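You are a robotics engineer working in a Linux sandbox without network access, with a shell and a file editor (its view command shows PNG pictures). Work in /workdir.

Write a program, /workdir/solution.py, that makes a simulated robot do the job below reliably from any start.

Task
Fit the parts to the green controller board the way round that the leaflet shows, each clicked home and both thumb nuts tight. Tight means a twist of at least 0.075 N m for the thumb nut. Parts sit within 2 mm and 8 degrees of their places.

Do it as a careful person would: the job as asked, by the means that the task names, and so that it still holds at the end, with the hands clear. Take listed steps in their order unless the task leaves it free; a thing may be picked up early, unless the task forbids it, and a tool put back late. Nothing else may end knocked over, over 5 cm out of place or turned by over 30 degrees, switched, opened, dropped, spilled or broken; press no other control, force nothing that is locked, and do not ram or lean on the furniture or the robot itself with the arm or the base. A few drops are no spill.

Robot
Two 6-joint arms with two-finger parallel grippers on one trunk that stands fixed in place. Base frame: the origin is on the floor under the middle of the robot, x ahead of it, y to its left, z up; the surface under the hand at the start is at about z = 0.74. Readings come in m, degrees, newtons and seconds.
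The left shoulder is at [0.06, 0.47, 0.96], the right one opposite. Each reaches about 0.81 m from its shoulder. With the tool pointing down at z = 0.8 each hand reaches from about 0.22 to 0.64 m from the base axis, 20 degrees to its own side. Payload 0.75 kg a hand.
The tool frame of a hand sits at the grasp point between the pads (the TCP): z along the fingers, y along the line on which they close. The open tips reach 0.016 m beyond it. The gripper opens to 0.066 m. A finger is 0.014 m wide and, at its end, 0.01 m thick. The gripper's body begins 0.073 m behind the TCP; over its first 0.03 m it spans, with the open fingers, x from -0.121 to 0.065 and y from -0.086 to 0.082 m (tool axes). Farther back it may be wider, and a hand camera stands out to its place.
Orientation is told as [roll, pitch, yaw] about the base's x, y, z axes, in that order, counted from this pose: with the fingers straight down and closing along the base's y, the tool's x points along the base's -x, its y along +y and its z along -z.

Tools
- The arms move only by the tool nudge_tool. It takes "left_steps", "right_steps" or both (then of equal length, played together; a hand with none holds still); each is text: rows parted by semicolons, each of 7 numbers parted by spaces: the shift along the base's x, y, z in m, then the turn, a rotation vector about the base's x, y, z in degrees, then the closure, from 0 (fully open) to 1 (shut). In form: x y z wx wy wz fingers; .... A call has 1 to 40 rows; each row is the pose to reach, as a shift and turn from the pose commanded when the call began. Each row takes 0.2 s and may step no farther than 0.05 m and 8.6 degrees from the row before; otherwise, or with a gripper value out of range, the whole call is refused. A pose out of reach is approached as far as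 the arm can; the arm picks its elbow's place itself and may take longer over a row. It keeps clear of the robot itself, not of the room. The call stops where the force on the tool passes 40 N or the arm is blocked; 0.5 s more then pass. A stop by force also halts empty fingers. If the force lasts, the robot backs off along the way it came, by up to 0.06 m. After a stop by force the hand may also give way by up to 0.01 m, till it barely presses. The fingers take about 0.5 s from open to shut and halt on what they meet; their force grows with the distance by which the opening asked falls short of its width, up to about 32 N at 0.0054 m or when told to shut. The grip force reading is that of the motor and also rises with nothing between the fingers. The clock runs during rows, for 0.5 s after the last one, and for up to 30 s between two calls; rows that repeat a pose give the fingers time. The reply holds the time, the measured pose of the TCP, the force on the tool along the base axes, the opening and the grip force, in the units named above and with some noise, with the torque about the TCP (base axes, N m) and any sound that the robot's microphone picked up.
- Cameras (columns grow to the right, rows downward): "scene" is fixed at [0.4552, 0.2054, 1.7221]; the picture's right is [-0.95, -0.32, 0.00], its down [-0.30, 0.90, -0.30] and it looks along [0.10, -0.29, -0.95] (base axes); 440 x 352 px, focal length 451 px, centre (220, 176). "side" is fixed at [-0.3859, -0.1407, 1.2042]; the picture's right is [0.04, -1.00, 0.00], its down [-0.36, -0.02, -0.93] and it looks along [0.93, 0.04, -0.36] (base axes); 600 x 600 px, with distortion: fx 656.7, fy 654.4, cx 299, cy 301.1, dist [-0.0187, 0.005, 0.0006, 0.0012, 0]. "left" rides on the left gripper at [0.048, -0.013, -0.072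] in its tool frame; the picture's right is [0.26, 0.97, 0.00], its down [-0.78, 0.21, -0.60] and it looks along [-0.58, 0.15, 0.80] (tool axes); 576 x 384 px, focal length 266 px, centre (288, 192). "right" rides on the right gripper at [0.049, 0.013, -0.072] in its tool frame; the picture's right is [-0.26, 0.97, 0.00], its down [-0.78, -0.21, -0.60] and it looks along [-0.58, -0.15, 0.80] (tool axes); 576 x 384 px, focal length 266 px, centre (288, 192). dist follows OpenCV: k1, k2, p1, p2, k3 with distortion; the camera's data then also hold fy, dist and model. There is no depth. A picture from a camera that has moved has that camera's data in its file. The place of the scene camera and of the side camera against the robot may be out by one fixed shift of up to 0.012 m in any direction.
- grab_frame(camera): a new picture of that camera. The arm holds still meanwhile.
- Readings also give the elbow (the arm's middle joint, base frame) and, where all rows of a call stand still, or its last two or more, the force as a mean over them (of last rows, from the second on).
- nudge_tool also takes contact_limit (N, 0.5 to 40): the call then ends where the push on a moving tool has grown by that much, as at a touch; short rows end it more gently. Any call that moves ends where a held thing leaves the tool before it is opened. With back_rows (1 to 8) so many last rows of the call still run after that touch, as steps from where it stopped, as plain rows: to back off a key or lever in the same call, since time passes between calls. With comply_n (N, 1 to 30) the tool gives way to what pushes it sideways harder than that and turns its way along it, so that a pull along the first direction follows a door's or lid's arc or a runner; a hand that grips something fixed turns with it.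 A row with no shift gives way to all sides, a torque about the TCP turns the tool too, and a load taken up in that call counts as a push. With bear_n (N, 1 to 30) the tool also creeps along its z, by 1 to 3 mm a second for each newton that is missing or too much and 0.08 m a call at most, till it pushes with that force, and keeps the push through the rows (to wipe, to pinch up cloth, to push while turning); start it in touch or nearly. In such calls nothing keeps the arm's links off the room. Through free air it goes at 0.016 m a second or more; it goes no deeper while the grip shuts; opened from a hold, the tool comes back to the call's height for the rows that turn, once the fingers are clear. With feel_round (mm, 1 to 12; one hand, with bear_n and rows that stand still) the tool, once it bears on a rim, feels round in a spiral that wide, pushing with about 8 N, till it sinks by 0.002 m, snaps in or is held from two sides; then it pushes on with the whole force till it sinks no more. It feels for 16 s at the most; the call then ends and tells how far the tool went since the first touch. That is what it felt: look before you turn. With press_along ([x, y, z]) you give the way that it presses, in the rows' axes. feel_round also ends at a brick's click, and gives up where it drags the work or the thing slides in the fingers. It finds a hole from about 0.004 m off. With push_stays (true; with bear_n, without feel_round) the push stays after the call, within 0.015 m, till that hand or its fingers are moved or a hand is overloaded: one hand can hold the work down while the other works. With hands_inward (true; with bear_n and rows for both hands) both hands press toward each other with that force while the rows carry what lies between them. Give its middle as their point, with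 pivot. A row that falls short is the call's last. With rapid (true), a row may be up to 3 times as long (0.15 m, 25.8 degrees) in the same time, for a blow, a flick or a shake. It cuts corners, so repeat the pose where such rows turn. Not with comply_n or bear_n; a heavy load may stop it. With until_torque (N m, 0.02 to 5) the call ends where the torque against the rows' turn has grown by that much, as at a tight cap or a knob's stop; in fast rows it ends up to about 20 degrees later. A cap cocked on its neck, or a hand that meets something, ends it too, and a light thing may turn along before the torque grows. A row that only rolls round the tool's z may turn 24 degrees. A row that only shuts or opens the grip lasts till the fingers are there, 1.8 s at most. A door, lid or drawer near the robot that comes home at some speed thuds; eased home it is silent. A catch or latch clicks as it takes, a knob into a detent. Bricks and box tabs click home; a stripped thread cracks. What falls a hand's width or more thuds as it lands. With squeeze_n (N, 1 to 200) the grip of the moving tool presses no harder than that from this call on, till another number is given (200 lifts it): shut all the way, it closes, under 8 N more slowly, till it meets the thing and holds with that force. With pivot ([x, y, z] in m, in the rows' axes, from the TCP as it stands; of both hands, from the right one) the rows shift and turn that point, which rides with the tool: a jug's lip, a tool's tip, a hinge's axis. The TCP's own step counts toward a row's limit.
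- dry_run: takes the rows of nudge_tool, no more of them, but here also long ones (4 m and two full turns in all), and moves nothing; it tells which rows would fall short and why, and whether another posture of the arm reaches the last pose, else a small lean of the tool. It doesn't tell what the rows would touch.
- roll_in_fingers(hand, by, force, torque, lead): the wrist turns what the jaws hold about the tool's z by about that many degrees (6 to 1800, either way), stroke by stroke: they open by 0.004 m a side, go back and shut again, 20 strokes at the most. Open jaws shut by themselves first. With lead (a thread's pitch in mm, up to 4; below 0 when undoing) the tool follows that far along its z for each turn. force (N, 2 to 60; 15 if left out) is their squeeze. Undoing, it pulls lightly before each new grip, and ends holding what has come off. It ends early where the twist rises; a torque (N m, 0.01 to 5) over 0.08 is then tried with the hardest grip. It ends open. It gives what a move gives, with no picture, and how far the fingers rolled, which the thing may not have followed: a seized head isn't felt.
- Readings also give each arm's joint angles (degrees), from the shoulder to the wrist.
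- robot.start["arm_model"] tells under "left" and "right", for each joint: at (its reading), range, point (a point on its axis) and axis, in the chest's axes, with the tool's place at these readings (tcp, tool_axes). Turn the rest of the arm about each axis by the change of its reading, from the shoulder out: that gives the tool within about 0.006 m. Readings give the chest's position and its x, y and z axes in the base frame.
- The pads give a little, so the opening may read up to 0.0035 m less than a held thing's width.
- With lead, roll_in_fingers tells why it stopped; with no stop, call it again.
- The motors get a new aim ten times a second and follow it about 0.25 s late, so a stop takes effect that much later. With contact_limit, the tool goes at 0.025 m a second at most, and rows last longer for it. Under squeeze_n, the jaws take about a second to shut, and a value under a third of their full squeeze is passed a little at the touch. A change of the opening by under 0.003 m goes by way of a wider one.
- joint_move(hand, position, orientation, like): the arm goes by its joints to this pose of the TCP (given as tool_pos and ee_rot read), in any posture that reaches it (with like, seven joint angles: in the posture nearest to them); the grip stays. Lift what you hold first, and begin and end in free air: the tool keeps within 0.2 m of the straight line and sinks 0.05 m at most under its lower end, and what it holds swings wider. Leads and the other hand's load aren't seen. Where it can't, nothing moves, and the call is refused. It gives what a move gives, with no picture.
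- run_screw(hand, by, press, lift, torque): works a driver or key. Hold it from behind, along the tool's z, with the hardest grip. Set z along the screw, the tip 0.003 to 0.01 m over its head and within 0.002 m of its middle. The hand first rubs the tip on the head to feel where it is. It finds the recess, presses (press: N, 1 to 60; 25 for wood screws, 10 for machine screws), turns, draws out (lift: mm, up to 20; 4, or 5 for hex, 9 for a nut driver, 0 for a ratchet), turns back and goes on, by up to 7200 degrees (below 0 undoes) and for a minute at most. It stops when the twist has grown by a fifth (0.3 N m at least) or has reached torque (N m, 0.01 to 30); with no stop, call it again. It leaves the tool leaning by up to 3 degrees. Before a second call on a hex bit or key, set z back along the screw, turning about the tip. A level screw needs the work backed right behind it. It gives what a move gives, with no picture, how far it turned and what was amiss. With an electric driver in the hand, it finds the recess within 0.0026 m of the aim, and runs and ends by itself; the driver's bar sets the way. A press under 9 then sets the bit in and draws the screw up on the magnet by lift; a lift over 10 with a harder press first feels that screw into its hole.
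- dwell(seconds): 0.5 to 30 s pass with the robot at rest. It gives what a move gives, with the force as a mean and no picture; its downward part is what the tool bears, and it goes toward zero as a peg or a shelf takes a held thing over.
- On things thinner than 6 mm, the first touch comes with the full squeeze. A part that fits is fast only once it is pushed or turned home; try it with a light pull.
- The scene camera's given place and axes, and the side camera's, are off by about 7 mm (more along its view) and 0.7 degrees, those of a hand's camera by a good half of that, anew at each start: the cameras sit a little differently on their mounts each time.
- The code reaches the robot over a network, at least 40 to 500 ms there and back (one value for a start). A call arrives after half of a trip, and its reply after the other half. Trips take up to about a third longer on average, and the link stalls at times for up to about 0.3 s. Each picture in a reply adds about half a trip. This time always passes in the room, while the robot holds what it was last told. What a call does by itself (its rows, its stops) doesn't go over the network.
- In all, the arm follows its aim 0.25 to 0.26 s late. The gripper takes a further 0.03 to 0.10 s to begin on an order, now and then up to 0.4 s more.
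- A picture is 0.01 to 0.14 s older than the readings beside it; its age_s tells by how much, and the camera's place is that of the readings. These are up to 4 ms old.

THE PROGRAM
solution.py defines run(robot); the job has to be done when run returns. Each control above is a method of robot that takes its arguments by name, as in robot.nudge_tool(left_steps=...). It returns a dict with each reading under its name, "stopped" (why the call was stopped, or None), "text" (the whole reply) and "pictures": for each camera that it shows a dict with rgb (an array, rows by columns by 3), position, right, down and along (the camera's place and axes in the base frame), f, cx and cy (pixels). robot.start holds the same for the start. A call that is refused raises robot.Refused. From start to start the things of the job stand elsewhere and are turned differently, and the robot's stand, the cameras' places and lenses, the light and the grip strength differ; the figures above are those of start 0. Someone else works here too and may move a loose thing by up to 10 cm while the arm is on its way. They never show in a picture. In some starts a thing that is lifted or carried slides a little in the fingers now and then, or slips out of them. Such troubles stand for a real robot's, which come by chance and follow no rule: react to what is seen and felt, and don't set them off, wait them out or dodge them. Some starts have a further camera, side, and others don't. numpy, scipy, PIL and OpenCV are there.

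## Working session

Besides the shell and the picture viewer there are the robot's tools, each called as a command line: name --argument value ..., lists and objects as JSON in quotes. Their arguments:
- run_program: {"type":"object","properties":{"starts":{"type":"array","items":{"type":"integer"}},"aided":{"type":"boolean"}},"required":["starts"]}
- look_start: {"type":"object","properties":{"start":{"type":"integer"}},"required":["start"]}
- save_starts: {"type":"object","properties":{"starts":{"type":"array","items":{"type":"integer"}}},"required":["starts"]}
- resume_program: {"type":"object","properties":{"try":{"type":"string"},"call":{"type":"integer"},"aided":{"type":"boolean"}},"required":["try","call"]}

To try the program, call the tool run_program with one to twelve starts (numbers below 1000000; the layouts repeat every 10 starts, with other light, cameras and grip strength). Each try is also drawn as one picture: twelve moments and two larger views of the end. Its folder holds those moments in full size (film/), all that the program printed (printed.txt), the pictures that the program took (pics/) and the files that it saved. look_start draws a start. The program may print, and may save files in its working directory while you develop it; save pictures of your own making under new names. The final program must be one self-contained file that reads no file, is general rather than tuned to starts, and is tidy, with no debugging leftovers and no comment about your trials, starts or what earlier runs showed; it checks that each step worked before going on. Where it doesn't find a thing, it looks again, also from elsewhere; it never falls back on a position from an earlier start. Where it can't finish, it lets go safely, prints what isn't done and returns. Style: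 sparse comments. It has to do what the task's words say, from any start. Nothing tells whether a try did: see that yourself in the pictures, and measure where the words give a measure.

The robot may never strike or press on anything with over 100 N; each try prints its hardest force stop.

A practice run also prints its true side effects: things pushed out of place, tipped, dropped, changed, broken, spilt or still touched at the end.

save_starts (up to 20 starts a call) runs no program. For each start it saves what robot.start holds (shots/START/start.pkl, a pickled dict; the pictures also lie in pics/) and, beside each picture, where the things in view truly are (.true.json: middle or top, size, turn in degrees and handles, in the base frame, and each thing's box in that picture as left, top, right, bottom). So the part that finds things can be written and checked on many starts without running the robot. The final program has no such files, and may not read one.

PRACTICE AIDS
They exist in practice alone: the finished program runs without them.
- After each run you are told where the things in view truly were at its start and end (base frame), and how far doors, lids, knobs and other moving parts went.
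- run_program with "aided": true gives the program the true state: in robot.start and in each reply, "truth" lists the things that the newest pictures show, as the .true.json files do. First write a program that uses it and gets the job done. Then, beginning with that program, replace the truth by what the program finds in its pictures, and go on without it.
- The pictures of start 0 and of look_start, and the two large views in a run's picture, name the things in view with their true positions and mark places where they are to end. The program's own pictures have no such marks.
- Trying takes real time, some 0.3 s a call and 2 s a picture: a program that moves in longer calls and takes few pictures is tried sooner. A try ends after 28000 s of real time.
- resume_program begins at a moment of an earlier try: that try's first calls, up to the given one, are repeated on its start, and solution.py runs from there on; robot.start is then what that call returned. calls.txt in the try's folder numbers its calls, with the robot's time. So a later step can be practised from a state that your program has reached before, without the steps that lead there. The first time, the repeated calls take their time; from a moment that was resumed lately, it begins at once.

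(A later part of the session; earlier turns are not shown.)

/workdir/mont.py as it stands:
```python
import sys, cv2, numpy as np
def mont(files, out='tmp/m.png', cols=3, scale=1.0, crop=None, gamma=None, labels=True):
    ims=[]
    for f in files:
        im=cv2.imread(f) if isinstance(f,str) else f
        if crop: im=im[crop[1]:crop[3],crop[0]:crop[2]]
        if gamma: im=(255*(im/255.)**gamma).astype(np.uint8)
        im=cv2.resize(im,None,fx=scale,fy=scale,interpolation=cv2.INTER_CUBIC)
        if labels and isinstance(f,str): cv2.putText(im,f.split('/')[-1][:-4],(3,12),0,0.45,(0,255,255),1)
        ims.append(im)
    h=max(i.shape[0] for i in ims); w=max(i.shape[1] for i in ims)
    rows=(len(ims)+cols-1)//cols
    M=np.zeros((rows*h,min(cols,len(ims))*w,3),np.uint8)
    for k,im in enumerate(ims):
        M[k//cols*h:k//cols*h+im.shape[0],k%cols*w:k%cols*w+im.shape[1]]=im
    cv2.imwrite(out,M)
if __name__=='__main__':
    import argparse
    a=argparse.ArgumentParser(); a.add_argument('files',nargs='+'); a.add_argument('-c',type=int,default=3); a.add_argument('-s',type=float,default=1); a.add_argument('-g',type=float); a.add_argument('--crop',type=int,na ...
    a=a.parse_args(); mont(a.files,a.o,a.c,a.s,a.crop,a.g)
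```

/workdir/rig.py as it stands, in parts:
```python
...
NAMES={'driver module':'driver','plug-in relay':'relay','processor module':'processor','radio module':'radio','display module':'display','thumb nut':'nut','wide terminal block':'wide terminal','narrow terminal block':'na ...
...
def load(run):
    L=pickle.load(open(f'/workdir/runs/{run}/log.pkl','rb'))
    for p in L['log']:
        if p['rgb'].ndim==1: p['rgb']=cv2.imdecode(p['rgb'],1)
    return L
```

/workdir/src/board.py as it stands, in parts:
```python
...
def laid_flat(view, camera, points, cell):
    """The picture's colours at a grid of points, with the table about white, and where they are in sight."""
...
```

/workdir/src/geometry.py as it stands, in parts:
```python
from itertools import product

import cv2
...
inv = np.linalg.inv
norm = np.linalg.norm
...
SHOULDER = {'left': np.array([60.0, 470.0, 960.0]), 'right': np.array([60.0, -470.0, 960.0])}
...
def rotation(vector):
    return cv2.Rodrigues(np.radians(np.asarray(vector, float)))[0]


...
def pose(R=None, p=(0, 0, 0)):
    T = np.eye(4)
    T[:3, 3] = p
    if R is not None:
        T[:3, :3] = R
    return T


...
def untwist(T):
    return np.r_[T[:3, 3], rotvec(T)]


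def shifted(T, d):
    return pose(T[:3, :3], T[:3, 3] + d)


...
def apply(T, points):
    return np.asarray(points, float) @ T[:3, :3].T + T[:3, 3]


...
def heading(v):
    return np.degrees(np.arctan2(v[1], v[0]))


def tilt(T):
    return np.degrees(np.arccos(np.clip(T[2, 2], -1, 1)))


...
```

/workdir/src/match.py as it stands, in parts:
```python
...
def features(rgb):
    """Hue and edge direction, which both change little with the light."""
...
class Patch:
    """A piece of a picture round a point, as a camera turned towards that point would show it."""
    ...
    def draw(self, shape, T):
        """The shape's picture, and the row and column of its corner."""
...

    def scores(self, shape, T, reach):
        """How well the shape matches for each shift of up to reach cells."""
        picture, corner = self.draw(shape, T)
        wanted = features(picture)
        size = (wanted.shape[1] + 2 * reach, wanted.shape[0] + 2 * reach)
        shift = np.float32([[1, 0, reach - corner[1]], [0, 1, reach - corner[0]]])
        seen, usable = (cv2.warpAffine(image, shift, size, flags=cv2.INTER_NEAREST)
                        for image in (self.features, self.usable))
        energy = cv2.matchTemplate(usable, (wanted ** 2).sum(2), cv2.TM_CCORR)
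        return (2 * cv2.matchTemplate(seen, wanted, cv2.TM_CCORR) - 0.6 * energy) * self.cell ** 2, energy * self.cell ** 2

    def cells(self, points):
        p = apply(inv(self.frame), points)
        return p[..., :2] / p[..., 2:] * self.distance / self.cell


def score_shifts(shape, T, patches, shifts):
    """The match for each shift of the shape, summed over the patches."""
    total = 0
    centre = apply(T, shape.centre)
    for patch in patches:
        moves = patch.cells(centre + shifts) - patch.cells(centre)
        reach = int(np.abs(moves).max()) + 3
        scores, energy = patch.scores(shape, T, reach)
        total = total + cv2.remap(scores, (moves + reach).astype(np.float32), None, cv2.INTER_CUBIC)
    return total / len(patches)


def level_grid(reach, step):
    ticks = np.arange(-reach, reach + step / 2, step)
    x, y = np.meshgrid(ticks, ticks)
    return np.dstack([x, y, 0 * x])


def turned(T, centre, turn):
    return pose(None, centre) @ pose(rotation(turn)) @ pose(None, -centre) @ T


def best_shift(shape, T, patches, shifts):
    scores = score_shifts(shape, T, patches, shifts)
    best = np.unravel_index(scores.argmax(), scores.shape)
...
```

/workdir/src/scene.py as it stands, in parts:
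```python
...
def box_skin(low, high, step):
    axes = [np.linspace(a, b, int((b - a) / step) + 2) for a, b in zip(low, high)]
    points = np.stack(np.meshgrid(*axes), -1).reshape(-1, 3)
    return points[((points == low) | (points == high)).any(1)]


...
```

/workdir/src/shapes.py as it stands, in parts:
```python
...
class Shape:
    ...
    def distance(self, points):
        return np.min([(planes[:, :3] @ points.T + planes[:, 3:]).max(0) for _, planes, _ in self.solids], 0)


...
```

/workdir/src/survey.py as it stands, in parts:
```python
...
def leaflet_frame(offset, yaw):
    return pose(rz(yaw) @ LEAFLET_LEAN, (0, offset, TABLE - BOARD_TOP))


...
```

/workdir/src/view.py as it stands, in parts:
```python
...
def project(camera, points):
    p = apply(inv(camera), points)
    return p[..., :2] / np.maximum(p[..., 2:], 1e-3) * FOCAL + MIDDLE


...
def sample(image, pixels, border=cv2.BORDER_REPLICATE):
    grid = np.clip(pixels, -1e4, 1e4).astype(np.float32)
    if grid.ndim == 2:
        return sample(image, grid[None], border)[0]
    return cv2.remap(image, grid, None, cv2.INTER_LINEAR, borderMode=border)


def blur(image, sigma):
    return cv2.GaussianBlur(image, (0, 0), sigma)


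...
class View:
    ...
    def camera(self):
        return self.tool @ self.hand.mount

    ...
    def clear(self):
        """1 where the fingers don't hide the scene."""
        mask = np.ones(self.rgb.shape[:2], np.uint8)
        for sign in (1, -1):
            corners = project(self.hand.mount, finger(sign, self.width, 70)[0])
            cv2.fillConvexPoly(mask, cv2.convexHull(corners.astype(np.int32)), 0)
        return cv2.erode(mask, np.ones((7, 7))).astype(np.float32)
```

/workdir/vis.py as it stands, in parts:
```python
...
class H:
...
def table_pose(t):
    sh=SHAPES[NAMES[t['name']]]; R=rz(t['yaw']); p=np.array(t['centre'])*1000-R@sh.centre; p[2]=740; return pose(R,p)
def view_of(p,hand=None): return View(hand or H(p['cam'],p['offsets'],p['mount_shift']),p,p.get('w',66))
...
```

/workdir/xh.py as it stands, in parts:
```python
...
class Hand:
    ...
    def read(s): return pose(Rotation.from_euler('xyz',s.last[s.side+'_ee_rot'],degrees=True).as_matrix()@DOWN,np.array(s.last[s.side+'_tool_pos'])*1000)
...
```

View /workdir/tmp/m.png

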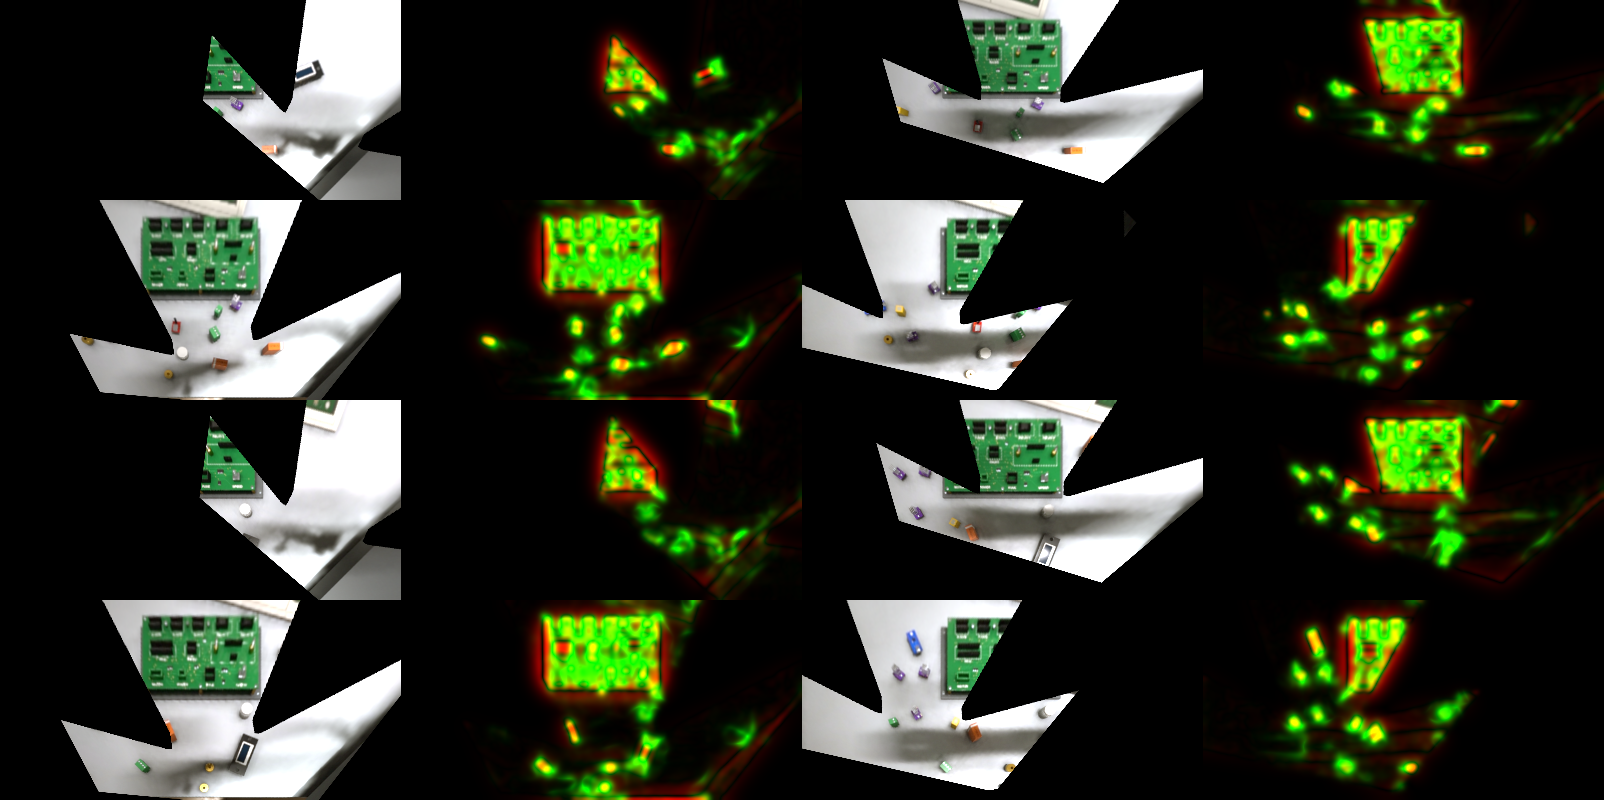

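```bash
cd /workdir; python - <<'EOF'
s=open('src/match.py').read()
a=s.index('    def scores(self, shape, T, reach):')
s=s[:a]+'''    def scores(self, shape, T, reach):
        """How well the shape matches for each shift of up to reach cells, and how well it could."""
        picture, corner = self.draw(shape, T)
        wanted = features(picture)
        size = (wanted.shape[1] + 2 * reach, wanted.shape[0] + 2 * reach)
        shift = np.float32([[1, 0, reach - corner[1]], [0, 1, reach - corner[0]]])
        seen, usable = (cv2.warpAffine(image, shift, size, flags=cv2.INTER_NEAREST)
                        for image in (self.features, self.usable))
        energy = cv2.matchTemplate(usable, (wanted ** 2).sum(2), cv2.TM_CCORR)
        shared = cv2.matchTemplate(seen, wanted, cv2.TM_CCORR)
        return np.dstack([2 * shared - 0.6 * energy, 1.4 * energy]) * self.cell ** 2

    def cells(self, points):
        p = apply(inv(self.frame), points)
        return p[..., :2] / p[..., 2:] * self.distance / self.cell


Match = namedtuple('Match', 'score share T')


def level_grid(reach, step):
    ticks = np.arange(-reach, reach + step / 2, step)
    x, y = np.meshgrid(ticks, ticks)
    return np.dstack([x, y, 0 * x])


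def turned(T, centre, turn):
    return pose(None, centre) @ pose(rotation(turn)) @ pose(None, -centre) @ T


def best_shift(shape, T, patches, shifts):
    total, centre = 0, apply(T, shape.centre)
    for patch in patches:
        moves = patch.cells(centre + shifts) - patch.cells(centre)
        reach = int(np.abs(moves).max()) + 3
        total += cv2.remap(patch.scores(shape, T, reach), (moves + reach).astype(np.float32), None, cv2.INTER_CUBIC)
    best = np.unravel_index(total[..., 0].argmax(), total.shape[:2])
    score, most = total[best] / len(patches)
    return Match(score, score / (most + 10), shifted(T, shifts[best]))


def best_turn(shape, T, patches, shifts, axis, angles):
    centre = apply(T, shape.centre)
    return [best_shift(shape, turned(T, centre, np.multiply(axis, angle)), patches, shifts) for angle in angles]


def refine(shape, T, patches, shifts, axis=(0, 0, 1), steps=(8, 4)):
    for step in steps:
        a, b, c = best_turn(shape, T, patches, shifts, axis, (-step, 0, step))
        turn = step * np.clip((c.score - a.score) / max(2 * (2 * b.score - a.score - c.score), 1e-6), -1.2, 1.2)
        T = best_turn(shape, b.T, patches, shifts, axis, [turn])[0].T
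    return best_shift(shape, T, patches, shifts)


def close_ups(shape, T, views, reach=4, cells=45):
    return [Patch(view, view.camera, apply(T, shape.centre), shape.radius + reach, shape.radius / cells)
            for view in views]


def turns(shape, T, step):
    return np.arange(0, (shape.period or 1) if tilt(T) < 1 else 360, step)


def search(shape, T, views, reach):
    """The best matches of the shape on its level near T, in any heading."""
    angles = turns(shape, T, 12)
    trials = best_turn(shape, T, close_ups(shape, T, views, reach, 22), level_grid(reach, shape.radius / 22),
                       (0, 0, 1), angles)
    scores = np.array([trial.score for trial in trials])
    peaks = [i for i in np.argsort(-scores) if scores[i] >= max(np.roll(scores, 1)[i], np.roll(scores, -1)[i])]
    patches = close_ups(shape, trials[peaks[0]].T, views)
    return sorted((refine(shape, trials[i].T, patches, level_grid(2.5, 0.1), steps=(8, 4) * (len(angles) > 1))
                   for i in peaks[:3]), key=lambda match: -match.score)
'''
open('src/match.py','w').write(s)
s=open('src/geometry.py').read()
s=s.replace("from itertools import product\n","from collections import namedtuple\nfrom itertools import product\n")
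open('src/geometry.py','w').write(s)
EOF
cat > tmp/d6.py <<'EOF'
import sys; sys.path.insert(0,'/workdir')
from vis import *
from survey import *
FIELD=level_grid(400,2)[35:280]
def hide(view,boxes):
    mask=view.clear()
    for T,low,high in boxes:
        p=apply(inv(view.camera)@T,box_skin(low,high,60)); p=p[p[:,2]>15]
        if len(p)>2: cv2.fillConvexPoly(mask,cv2.convexHull(project(pose(),p).astype(np.int32)),0)
    view.clear=lambda:mask
def thingness(view,points):
    rgb,usable=laid_flat(view,view.camera,points,0.4)
    f=features(rgb.astype(np.float32))*cv2.erode(usable,np.ones((3,3)))[...,None]
    tint,edges=f[...,:2],f[...,2:]
    colour=norm(blur(tint,2)-blur(tint,10),axis=2)
    round_=blur(norm(edges,axis=2),3.5)-norm(blur(edges,3.5),axis=2)
    return colour*0.5+round_,blur(usable,4)**3
def resting(name,point):
    sh=SHAPES[name]; return pose(None,np.r_[point[:2]-sh.centre[:2],TABLE])
def sight(view,point,radius):
    ring=point+level_grid(radius,radius/2)
    share=sample(view.clear(),project(view.camera,ring),cv2.BORDER_CONSTANT).mean()
    return share**3*200/max(norm(view.camera[:3,3]-point),120)
def identify(point,views):
    views=sorted(views,key=lambda v:-sight(v,point,20))[:3]; views=[v for v in views if sight(v,point,20)>0.4*sight(views[0],point,20)]
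    patches=[Patch(v,v.camera,point,75,1.5) for v in views[:2]]
    out=[]
    for name,sh in SHAPES.items():
        T=resting(name,point)
        out.append((max(best_turn(sh,T,patches,level_grid(4+0.6*sh.radius,1.5),(0,0,1),turns(sh,T,min(36,800/sh.radius))),key=lambda m:m.score),name))
    out.sort(key=lambda o:-o[0].score); fin=[]
    patches=[Patch(v,v.camera,point,75,0.8) for v in views]
    for m,name in out[:3]:
        sh=SHAPES[name]
        if m.score<0.5*out[0][0].score or m.share<0.1: continue
        ms=[refine(sh,U,patches,level_grid(4,0.4),steps=(14,7)*bool(sh.period)) for U in [turned(m.T,apply(m.T,sh.centre),(0,0,a)) for a in np.arange(0,sh.period or 1,90 if sh.radius<18 else 180)]]
        fin.append((max(ms,key=lambda m:m.score),name))
    fin.sort(key=lambda o:-o[0].score)
    return fin,len(views)
ims=[]
for run,W in zip(['012_start6','013_start10','013_start13','013_start15','013_start18'],(-0.45,0.3,1.75,0.2,0)):
    L=load(run); A=L['extra']['main']; off,ms=L['extra']['hands'][A][:2]; h=H(A,off,ms); B=L['extra']['board']
    P=[p for p in L['log'] if p['tag']=='survey']; V=[view_of(p,h) for p in P]
    pl={'012_start6':(84,-1),'013_start10':(103,-17),'013_start13':(113,-8),'013_start15':(90,-2),'013_start18':(137,-17)}[run]
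    boxes=[(pose(),(-200,-600,TABLE),(150,600,912)),(B,(-118,-76,-22),(118,76,-19)),(B,(-110,-68,-3),(110,68,3)),(B@leaflet_frame(*pl),(-250,0,0),(250,100,300))]
    truth={}
    for p in P:
        for t in p['truth']:
            if t['name'] in NAMES: truth[(t['name'],tuple(t['centre']))]=(NAMES[t['name']],turned(table_pose(t),SHOULDER[A],(0,0,W)))
    t0=time.time()
    for v in V: hide(v,boxes)
    points=apply(B,FIELD)*(1,1,0)+(0,0,TABLE+12)
    m=np.array([thingness(v,points) for v in V]); cover=m[:,1].sum(0); th=(m[:,0]*m[:,1]).sum(0)/(cover+0.3)
    ims.append(np.dstack([cover*30,th*700,th*700]).clip(0,255).astype(np.uint8)[::-1])
    pk=np.argwhere((th==ndimage.maximum_filter(th,13))&(th>0.07)); pk=sorted(pk,key=lambda k:-th[tuple(k)]); found=[]
    print(run,len(pk),time.time()-t0)
    for k in pk:
        pt=points[tuple(k)]
        if any(SHAPES[n].distance(apply(inv(T),pt[None]))[0]<12 for n,T in found): continue
        fin,nv=identify(pt,V); n,T=min(truth.values(),key=lambda t:norm(t[1][:2,3]-pt[:2])); d=SHAPES[n].distance(apply(inv(T),pt[None]))[0]
        ok=fin and fin[0][0].share>0.2
        if ok: found.append((fin[0][1],fin[0][0].T))
        if fin or d<10: print('  %.2f %d %-16s'%(th[tuple(k)],nv,n if d<10 else '-'),'|'.join('%s %.0f %.2f'%(nm,m.score,m.share) for m,nm in fin[:2]),untwist(inv(T)@fin[0][0].T)[[0,1,5]].round() if fin and d<10 else '')
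    print(' missing',[(n,apply(inv(B),T[:3,3]).round()) for n,T in truth.values() if not any(n==f and norm((T-U)[:3,3])<10 for f,U in found)],time.time()-t0)
mont(ims,cols=3)
EOF
python tmp/d6.py
```

```text
012_start6 40 0.6219925880432129
  0.63 3 driver           driver 181 0.54 [2. 2. 3.]
  0.63 2 radio            radio 342 0.82|relay 158 0.24 [-0.  1. -0.]
  0.63 3 nut              nut 304 0.79|fuse 190 0.41 [ -2.   1. -31.]
  0.63 3 processor        processor 756 0.82 [-1. -0.  1.]
  0.57 2 fuse             fuse 304 0.79|nut 205 0.59 [   1.   -0. -177.]
  0.56 2 nut              nut 269 0.74|fuse 177 0.43 [   1.    1. -122.]
  0.56 3 display          display 702 0.71 [ 0. -2. -0.]
  0.55 3 driver           driver 120 0.44 [ 3.  0. -1.]
  0.54 3 wide terminal    wide terminal 348 0.77 [-1. -1. -1.]
  0.52 1 -                wide terminal 138 0.28|nut 84 0.23 
  0.52 2 driver           driver 138 0.50 [-0. -2.  2.]
  0.50 1 relay            relay 308 0.51|radio 143 0.32 [ 1.  1. -0.]
  0.46 2 narrow terminal  narrow terminal 220 0.69|wide terminal 103 0.22 [2. 0. 1.]
  0.44 1 -                wide terminal 118 0.25|narrow terminal 70 0.23 
  0.43 1 knob             knob 48 0.30 [   1.    1. -145.]
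  0.41 1 -                knob 9 0.09|fuse 7 0.03 
  0.36 1 -                knob 5 0.04 
  0.35 1 -                relay 405 0.54 
  0.33 1 -                relay 415 0.48|fuse 220 0.49 
  0.27 1 -                relay 407 0.49 
  0.21 2 -                relay 277 0.36 
  0.18 1 -                relay 258 0.36 
  0.16 1 -                relay 360 0.48 
  0.16 2 -                relay 127 0.34 
  0.14 1 -                display 136 0.79 
  0.14 1 -                relay 227 0.33 
  0.13 3 -                radio 7 0.12|driver 5 0.07 
  0.08 1 -                display 0 0.02 
  0.08 3 -                display 4 0.26|processor 2 0.14 
 missing [('relay', array([321., -54., -23.]))] 38.89461350440979
013_start10 29 0.39426302909851074
  0.63 3 wide terminal    wide terminal 268 0.62|narrow terminal 118 0.45 [-2. -3.  1.]
  0.57 1 nut              nut 288 0.86|fuse 196 0.53 [ -2.  -1. -69.]
  0.57 3 radio            radio 307 0.75|nut 108 0.33 [ 2. -2. -0.]
  0.56 1 fuse             fuse 323 0.82|nut 240 0.70 [   2.    2. -180.]
  0.55 2 nut              nut 185 0.58|fuse 93 0.29 [  -1.    2. -129.]
  0.52 1 relay            relay 500 0.73|radio 239 0.54 [-3.  1. -0.]
  0.51 3 relay            relay 486 0.72 [ 3. -1. -3.]
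  0.50 2 display          display 689 0.67 [-3.  3.  0.]
  0.49 2 narrow terminal  narrow terminal 173 0.63 [2. 1. 2.]
  0.47 3 driver           driver 86 0.33 [1. 3. 4.]
  0.47 1 driver           driver 82 0.32|knob 21 0.14 [-2. -0.  2.]
  0.47 3 driver           driver 133 0.53 [-3. -1. -2.]
  0.36 2 knob             knob 92 0.64 [ 3. -2. 83.]
  0.29 1 -                display 85 0.48|relay 61 0.40 
  0.23 1 processor        processor 100 0.48 [-3. -1.  4.]
  0.17 1 -                display 4 0.04|knob -2 -0.02 
  0.14 2 -                display 69 0.26 
  0.12 3 -                display 55 0.12 
  0.07 3 -                display 98 0.24 
  0.07 3 -                display 49 0.19 
 missing [] 29.78527522087097
013_start13 43 0.43605613708496094
  0.68 3 processor        processor 655 0.69 [-4.  1. -1.]
  0.60 1 nut              nut 276 0.78|fuse 152 0.37 [  1.  -0. 153.]
  0.59 1 nut              nut 267 0.81|fuse 165 0.48 [-5. -1. 25.]
  0.56 1 relay            relay 403 0.54|fuse 234 0.61 [-7. -2. -4.]
  0.55 2 narrow terminal  narrow terminal 198 0.70 [-4.  2. -2.]
  0.55 2 relay            relay 513 0.79 [-3. -1. -1.]
  0.53 3 display          display 783 0.73 [ 2. -1.  0.]
  0.53 1 radio            radio 338 0.81|relay 145 0.21 [-4. -4. -2.]
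  0.50 1 fuse             fuse 237 0.72|nut 177 0.59 [ 4. -0. -2.]
  0.50 3 driver           driver 132 0.50 [ 1.  4. -3.]
  0.48 3 driver           driver 87 0.37 [ 2.  2. -1.]
  0.47 2 driver           driver 137 0.52 [-0.  1. -3.]
  0.45 1 -                knob 47 0.36 
  0.45 3 wide terminal    wide terminal 311 0.68|narrow terminal 168 0.55 [-5. -1.  1.]
  0.38 1 -                relay 383 0.55 
  0.34 1 -                knob 27 0.20 
  0.33 2 -                relay 112 0.16 
  0.32 1 -                relay 267 0.44 
  0.26 1 -                relay 391 0.49 
  0.24 1 -                relay 298 0.40 
  0.22 2 -                relay 174 0.40 
  0.12 1 -                relay 60 0.14|fuse 41 0.13 
  0.12 1 -                display 115 0.41 
  0.12 2 -                display 25 0.26 
  0.11 1 knob             knob 64 0.44 [-4. -2. 37.]
  0.10 3 -                driver 9 0.16|radio 8 0.14 
 missing [] 45.002177000045776
013_start15 37 0.604048490524292
  0.69 2 processor        processor 617 0.73 [-2.  2.  1.]
  0.69 3 nut              nut 269 0.73|fuse 143 0.34 [ -1.  -0. -60.]
  0.64 2 fuse             fuse 273 0.74|nut 171 0.50 [ 1. -1. -1.]
  0.62 3 radio            radio 323 0.75 [-1.  0. -0.]
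  0.58 1 nut              nut 267 0.84|fuse 180 0.57 [ -0.  -1. -82.]
  0.58 2 wide terminal    wide terminal 355 0.78 [-2.  1.  1.]
  0.50 2 relay            relay 682 0.75 [-2.  1.  3.]
  0.48 2 display          display 805 0.70 [ 0. -1. -0.]
  0.48 1 driver           driver 115 0.48|knob 43 0.28 [-2.  0. -3.]
  0.47 2 narrow terminal  narrow terminal 185 0.67 [1. 1. 1.]
  0.46 2 relay            relay 730 0.74 [ 2.  1. -2.]
  0.42 3 driver           driver 103 0.41 [0. 0. 0.]
  0.37 3 -                wide terminal 83 0.16|display 64 0.08 
  0.34 1 knob             knob 100 0.71 [   0.   -1. -177.]
  0.23 1 -                relay 335 0.46|nut 142 0.44 
  0.20 1 -                relay 454 0.55 
  0.18 1 -                knob 1 0.01 
  0.14 1 -                relay 515 0.50|fuse 198 0.46 
  0.10 2 -                display 81 0.37 
  0.10 3 -                display 518 0.67 
  0.10 1 -                relay 463 0.51 
  0.08 2 -                driver 4 0.07|radio 4 0.08 
  0.08 1 driver           driver 10 0.15|knob 9 0.24 [1. 3. 5.]
 missing [('driver', array([-171., -227.,  -23.]))] 46.416584491729736
013_start18 40 0.5728034973144531
  0.61 2 fuse             fuse 258 0.79|nut 171 0.51 [  2.  -3. 179.]
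  0.56 1 narrow terminal  narrow terminal 223 0.75 [-1. -4. -1.]
  0.56 2 processor        processor 625 0.73 [-1. -3. -0.]
  0.56 1 nut              nut 227 0.78|fuse 123 0.47 [  -0.    4. -143.]
  0.55 2 relay            relay 571 0.82 [-1. -3. -1.]
  0.54 2 driver           driver 129 0.47 [-2. -4. -1.]
  0.53 3 driver           driver 107 0.38 [-3. -3. -1.]
  0.51 1 relay            relay 529 0.85 [1. 5. 1.]
  0.50 2 wide terminal    wide terminal 242 0.63 [-3. -3. -0.]
  0.49 1 nut              nut 237 0.75|fuse 173 0.54 [ 2. -3. 63.]
  0.49 2 display          display 644 0.61 [ 1. -3. -1.]
  0.45 2 driver           driver 115 0.41 [4. 1. 2.]
  0.35 3 knob             knob 76 0.49 [-3. -3.  8.]
  0.35 1 -                relay 75 0.34|knob 19 0.15 
  0.31 2 -                wide terminal 56 0.19 
  0.24 1 -                wide terminal 127 0.32|fuse 117 0.30 
  0.23 1 -                fuse 108 0.29|relay 104 0.19 
  0.13 2 -                display 88 0.35 
  0.10 3 -                display 7 0.01 
  0.09 1 -                driver 10 0.40|radio 5 0.20 
  0.08 3 -                display 111 0.37 
  0.08 3 -                display 96 0.52 
 missing [('radio', array([-249., -232.,  -23.]))] 42.366185665130615
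```

View /workdir/tmp/m.png

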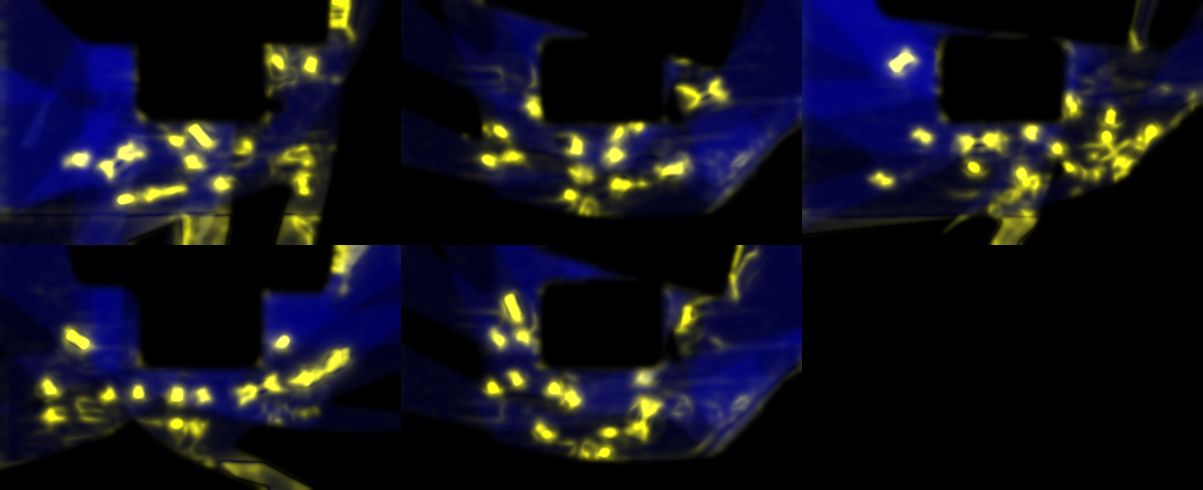

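```bash
cd /workdir; cat > tmp/d7.py <<'EOF'
import sys; sys.path.insert(0,'/workdir')
from vis import *
from survey import *
ims=[]
for run,W in zip(['012_start6','013_start10','013_start13','013_start15','013_start18'],(-0.45,0.3,1.75,0.2,0)):
    L=load(run); A=L['extra']['main']; off,ms=L['extra']['hands'][A][:2]; h=H(A,off,ms); B=L['extra']['board']
    pl={'012_start6':(84,-1),'013_start10':(103,-17),'013_start13':(113,-8),'013_start15':(90,-2),'013_start18':(137,-17)}[run]
    T={t['name']:t for p in L['log'] for t in p['truth'] if t['name'] not in NAMES}
    for n,t in T.items():
        c=turned(pose(None,np.array(t['centre'])*1000),SHOULDER[A],(0,0,W))[:3,3]
        print(run,n,apply(inv(B),c).round(),t['size'],round(t['yaw']-heading(B[:3,0]),1),apply(inv(B@leaflet_frame(*pl)),c).round() if 'controller' in n else '')
    u,v=np.meshgrid(np.arange(-420,421,2.0),np.arange(330,-10,-2.0)); pts=apply(B@leaflet_frame(*pl),np.dstack([u,0*u,v]))
    F=[p for p in L['log'] if p['tag']=='find' and p['cam']==A]
    for P in (F[:4],F[4:],[p for p in L['log'] if p['tag']=='survey']):
        V=[view_of(p,h) for p in P]; r=[laid_flat(x,x.camera,pts,1) for x in V]; w=sum(a[1] for a in r)
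        ims.append((255*(sum(a[0]*a[1][...,None] for a in r)/(w[...,None]+1e-3)/1.3).clip(0,1)**0.7).astype(np.uint8)[...,::-1])
mont(ims,cols=3)
EOF
python tmp/d7.py
```

```text
Traceback (most recent call last):
  File "/workdir/tmp/d7.py", line 11, in <module>
    print(run,n,apply(inv(B),c).round(),t['size'],round(t['yaw']-heading(B[:3,0]),1),apply(inv(B@leaflet_frame(*pl)),c).round() if 'controller' in n else '')
                                        ~^^^^^^^^
KeyError: 'size'
```

View /workdir/tmp/m.png

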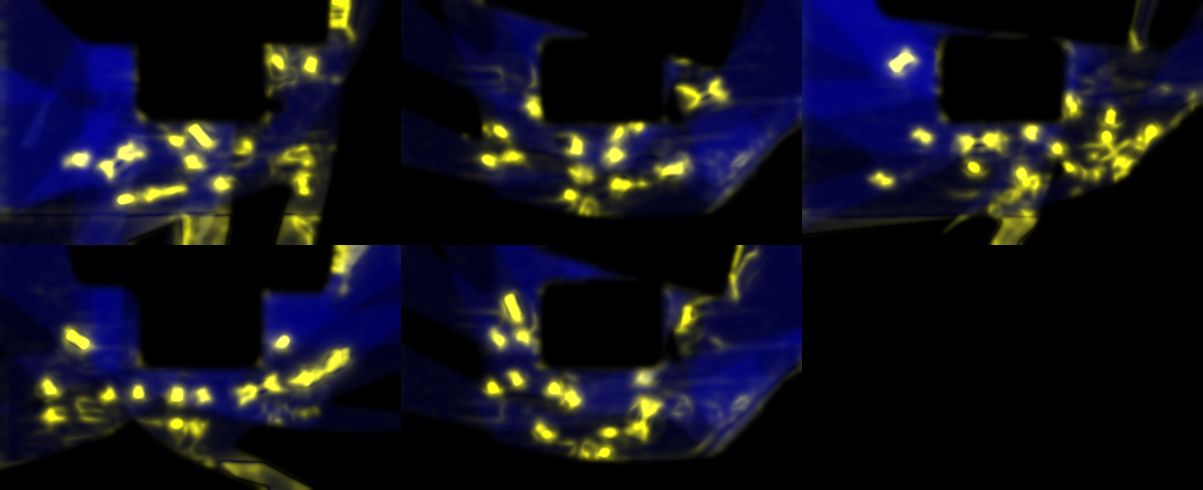

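```bash
cd /workdir; sed -i "s/t\['size'\]/t.get('size_m',t.get('length'))/" tmp/d7.py; python tmp/d7.py; python -c "
import json;d=json.load(open('/workdir/shots/0/pics/000_scene.true.json'));print([t for t in d['things'] if 'leaf' in t['name']], d['things'][3], d.keys())"
```

```text
[{'name': 'controller leaflet', 'centre': [0.743, -0.322, 0.873], 'size': [0.42, 0.193, 0.265], 'yaw': -151.0, 'tilt': 0, 'foot_top_z': [0.74, 1.005], 'box': [56, 0, 266, 124]}] {'name': 'plug-in relay', 'centre': [0.337, -0.103, 0.755], 'size': [0.028, 0.013, 0.031], 'yaw': 34.0, 'tilt': 0, 'foot_top_z': [0.74, 0.771], 'box': [304, 197, 319, 203]} dict_keys(['time_s', 'things'])Traceback (most recent call last):
  File "/workdir/tmp/d7.py", line 11, in <module>
    print(run,n,apply(inv(B),c).round(),t.get('size_m',t.get('length')),round(t['yaw']-heading(B[:3,0]),1),apply(inv(B@leaflet_frame(*pl)),c).round() if 'controller' in n else '')
                                                                              ~^^^^^^^
KeyError: 'yaw'
```

View /workdir/tmp/m.png

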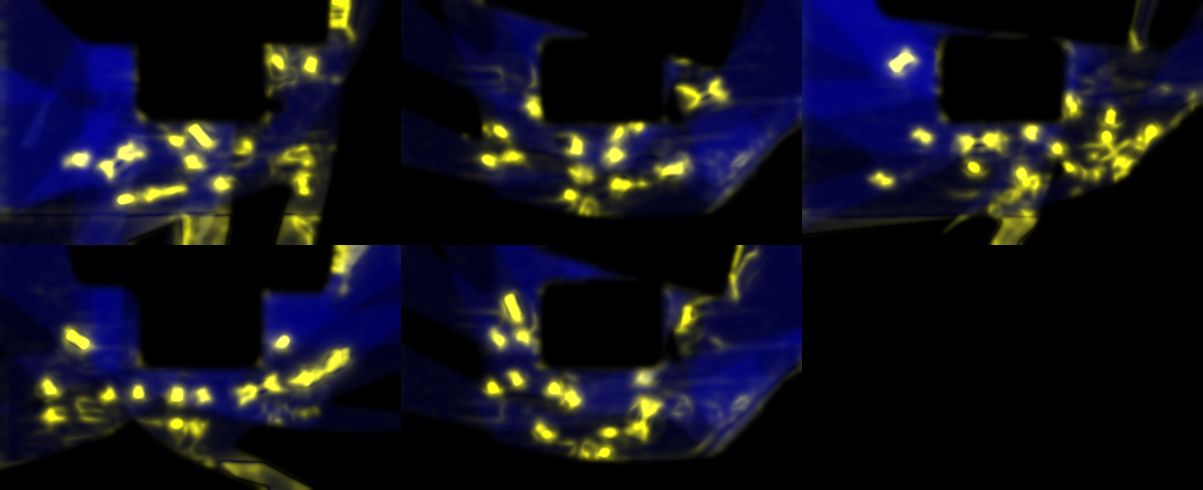

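```bash
cd /workdir; sed -i "s/round(t\['yaw'\]-heading(B\[:3,0\]),1)/wrap(round(t.get('yaw',0)-heading(B[:3,0]),1))/; s/t.get('size_m',t.get('length'))/t.get('size')/" tmp/d7.py; python tmp/d7.py
```

```text
012_start6 brown mailer left lid wing [543.   6. -22.] None 135.3 
012_start6 brown mailer left back ear [533. -67. -22.] None 135.3 
012_start6 controller leaflet [ 95. 182. 110.] [0.42, 0.193, 0.265] 1.3000000000000114 [ 93.  29. 164.]
012_start6 brown mailer left inner wall [ 465. -138.  -22.] None 135.3 
012_start6 brown mailer left outer wall [ 523. -138.  -22.] None 135.3 
013_start10 controller leaflet [-101.  229.  111.] [0.42, 0.193, 0.265] -15.900000000000006 [-133.   21.  160.]
013_start10 brown mailer left lid wing [540.  11. -21.] None 135.10000000000002 
013_start13 controller leaflet [ 71. 201. 111.] [0.42, 0.193, 0.265] -9.900000000000006 [ 58.  26. 163.]
013_start15 brown mailer left front ear [ 537. -204.  -22.] None 90.30000000000001 
013_start15 brown mailer front wall [ 632. -205.  -22.] None 90.30000000000001 
013_start15 brown mailer left wall top [ 496. -134.  -22.] None 90.30000000000001 
013_start15 brown mailer left outer wall [ 525. -133.  -22.] None 90.30000000000001 
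013_start15 brown mailer left inner wall [ 467. -134.  -22.] None 90.30000000000001 
013_start15 controller leaflet [ 87. 184. 110.] [0.42, 0.193, 0.265] -2.6999999999999886 [ 84.  26. 162.]
013_start18 controller leaflet [ 92. 211. 110.] [0.42, 0.193, 0.265] -15.800000000000011 [ 66.  27. 163.]
013_start18 brown mailer left lid wing [540.   9. -22.] None 135.2 
013_start18 brown mailer left inner wall [ 463. -135.  -22.] None 135.2 
```

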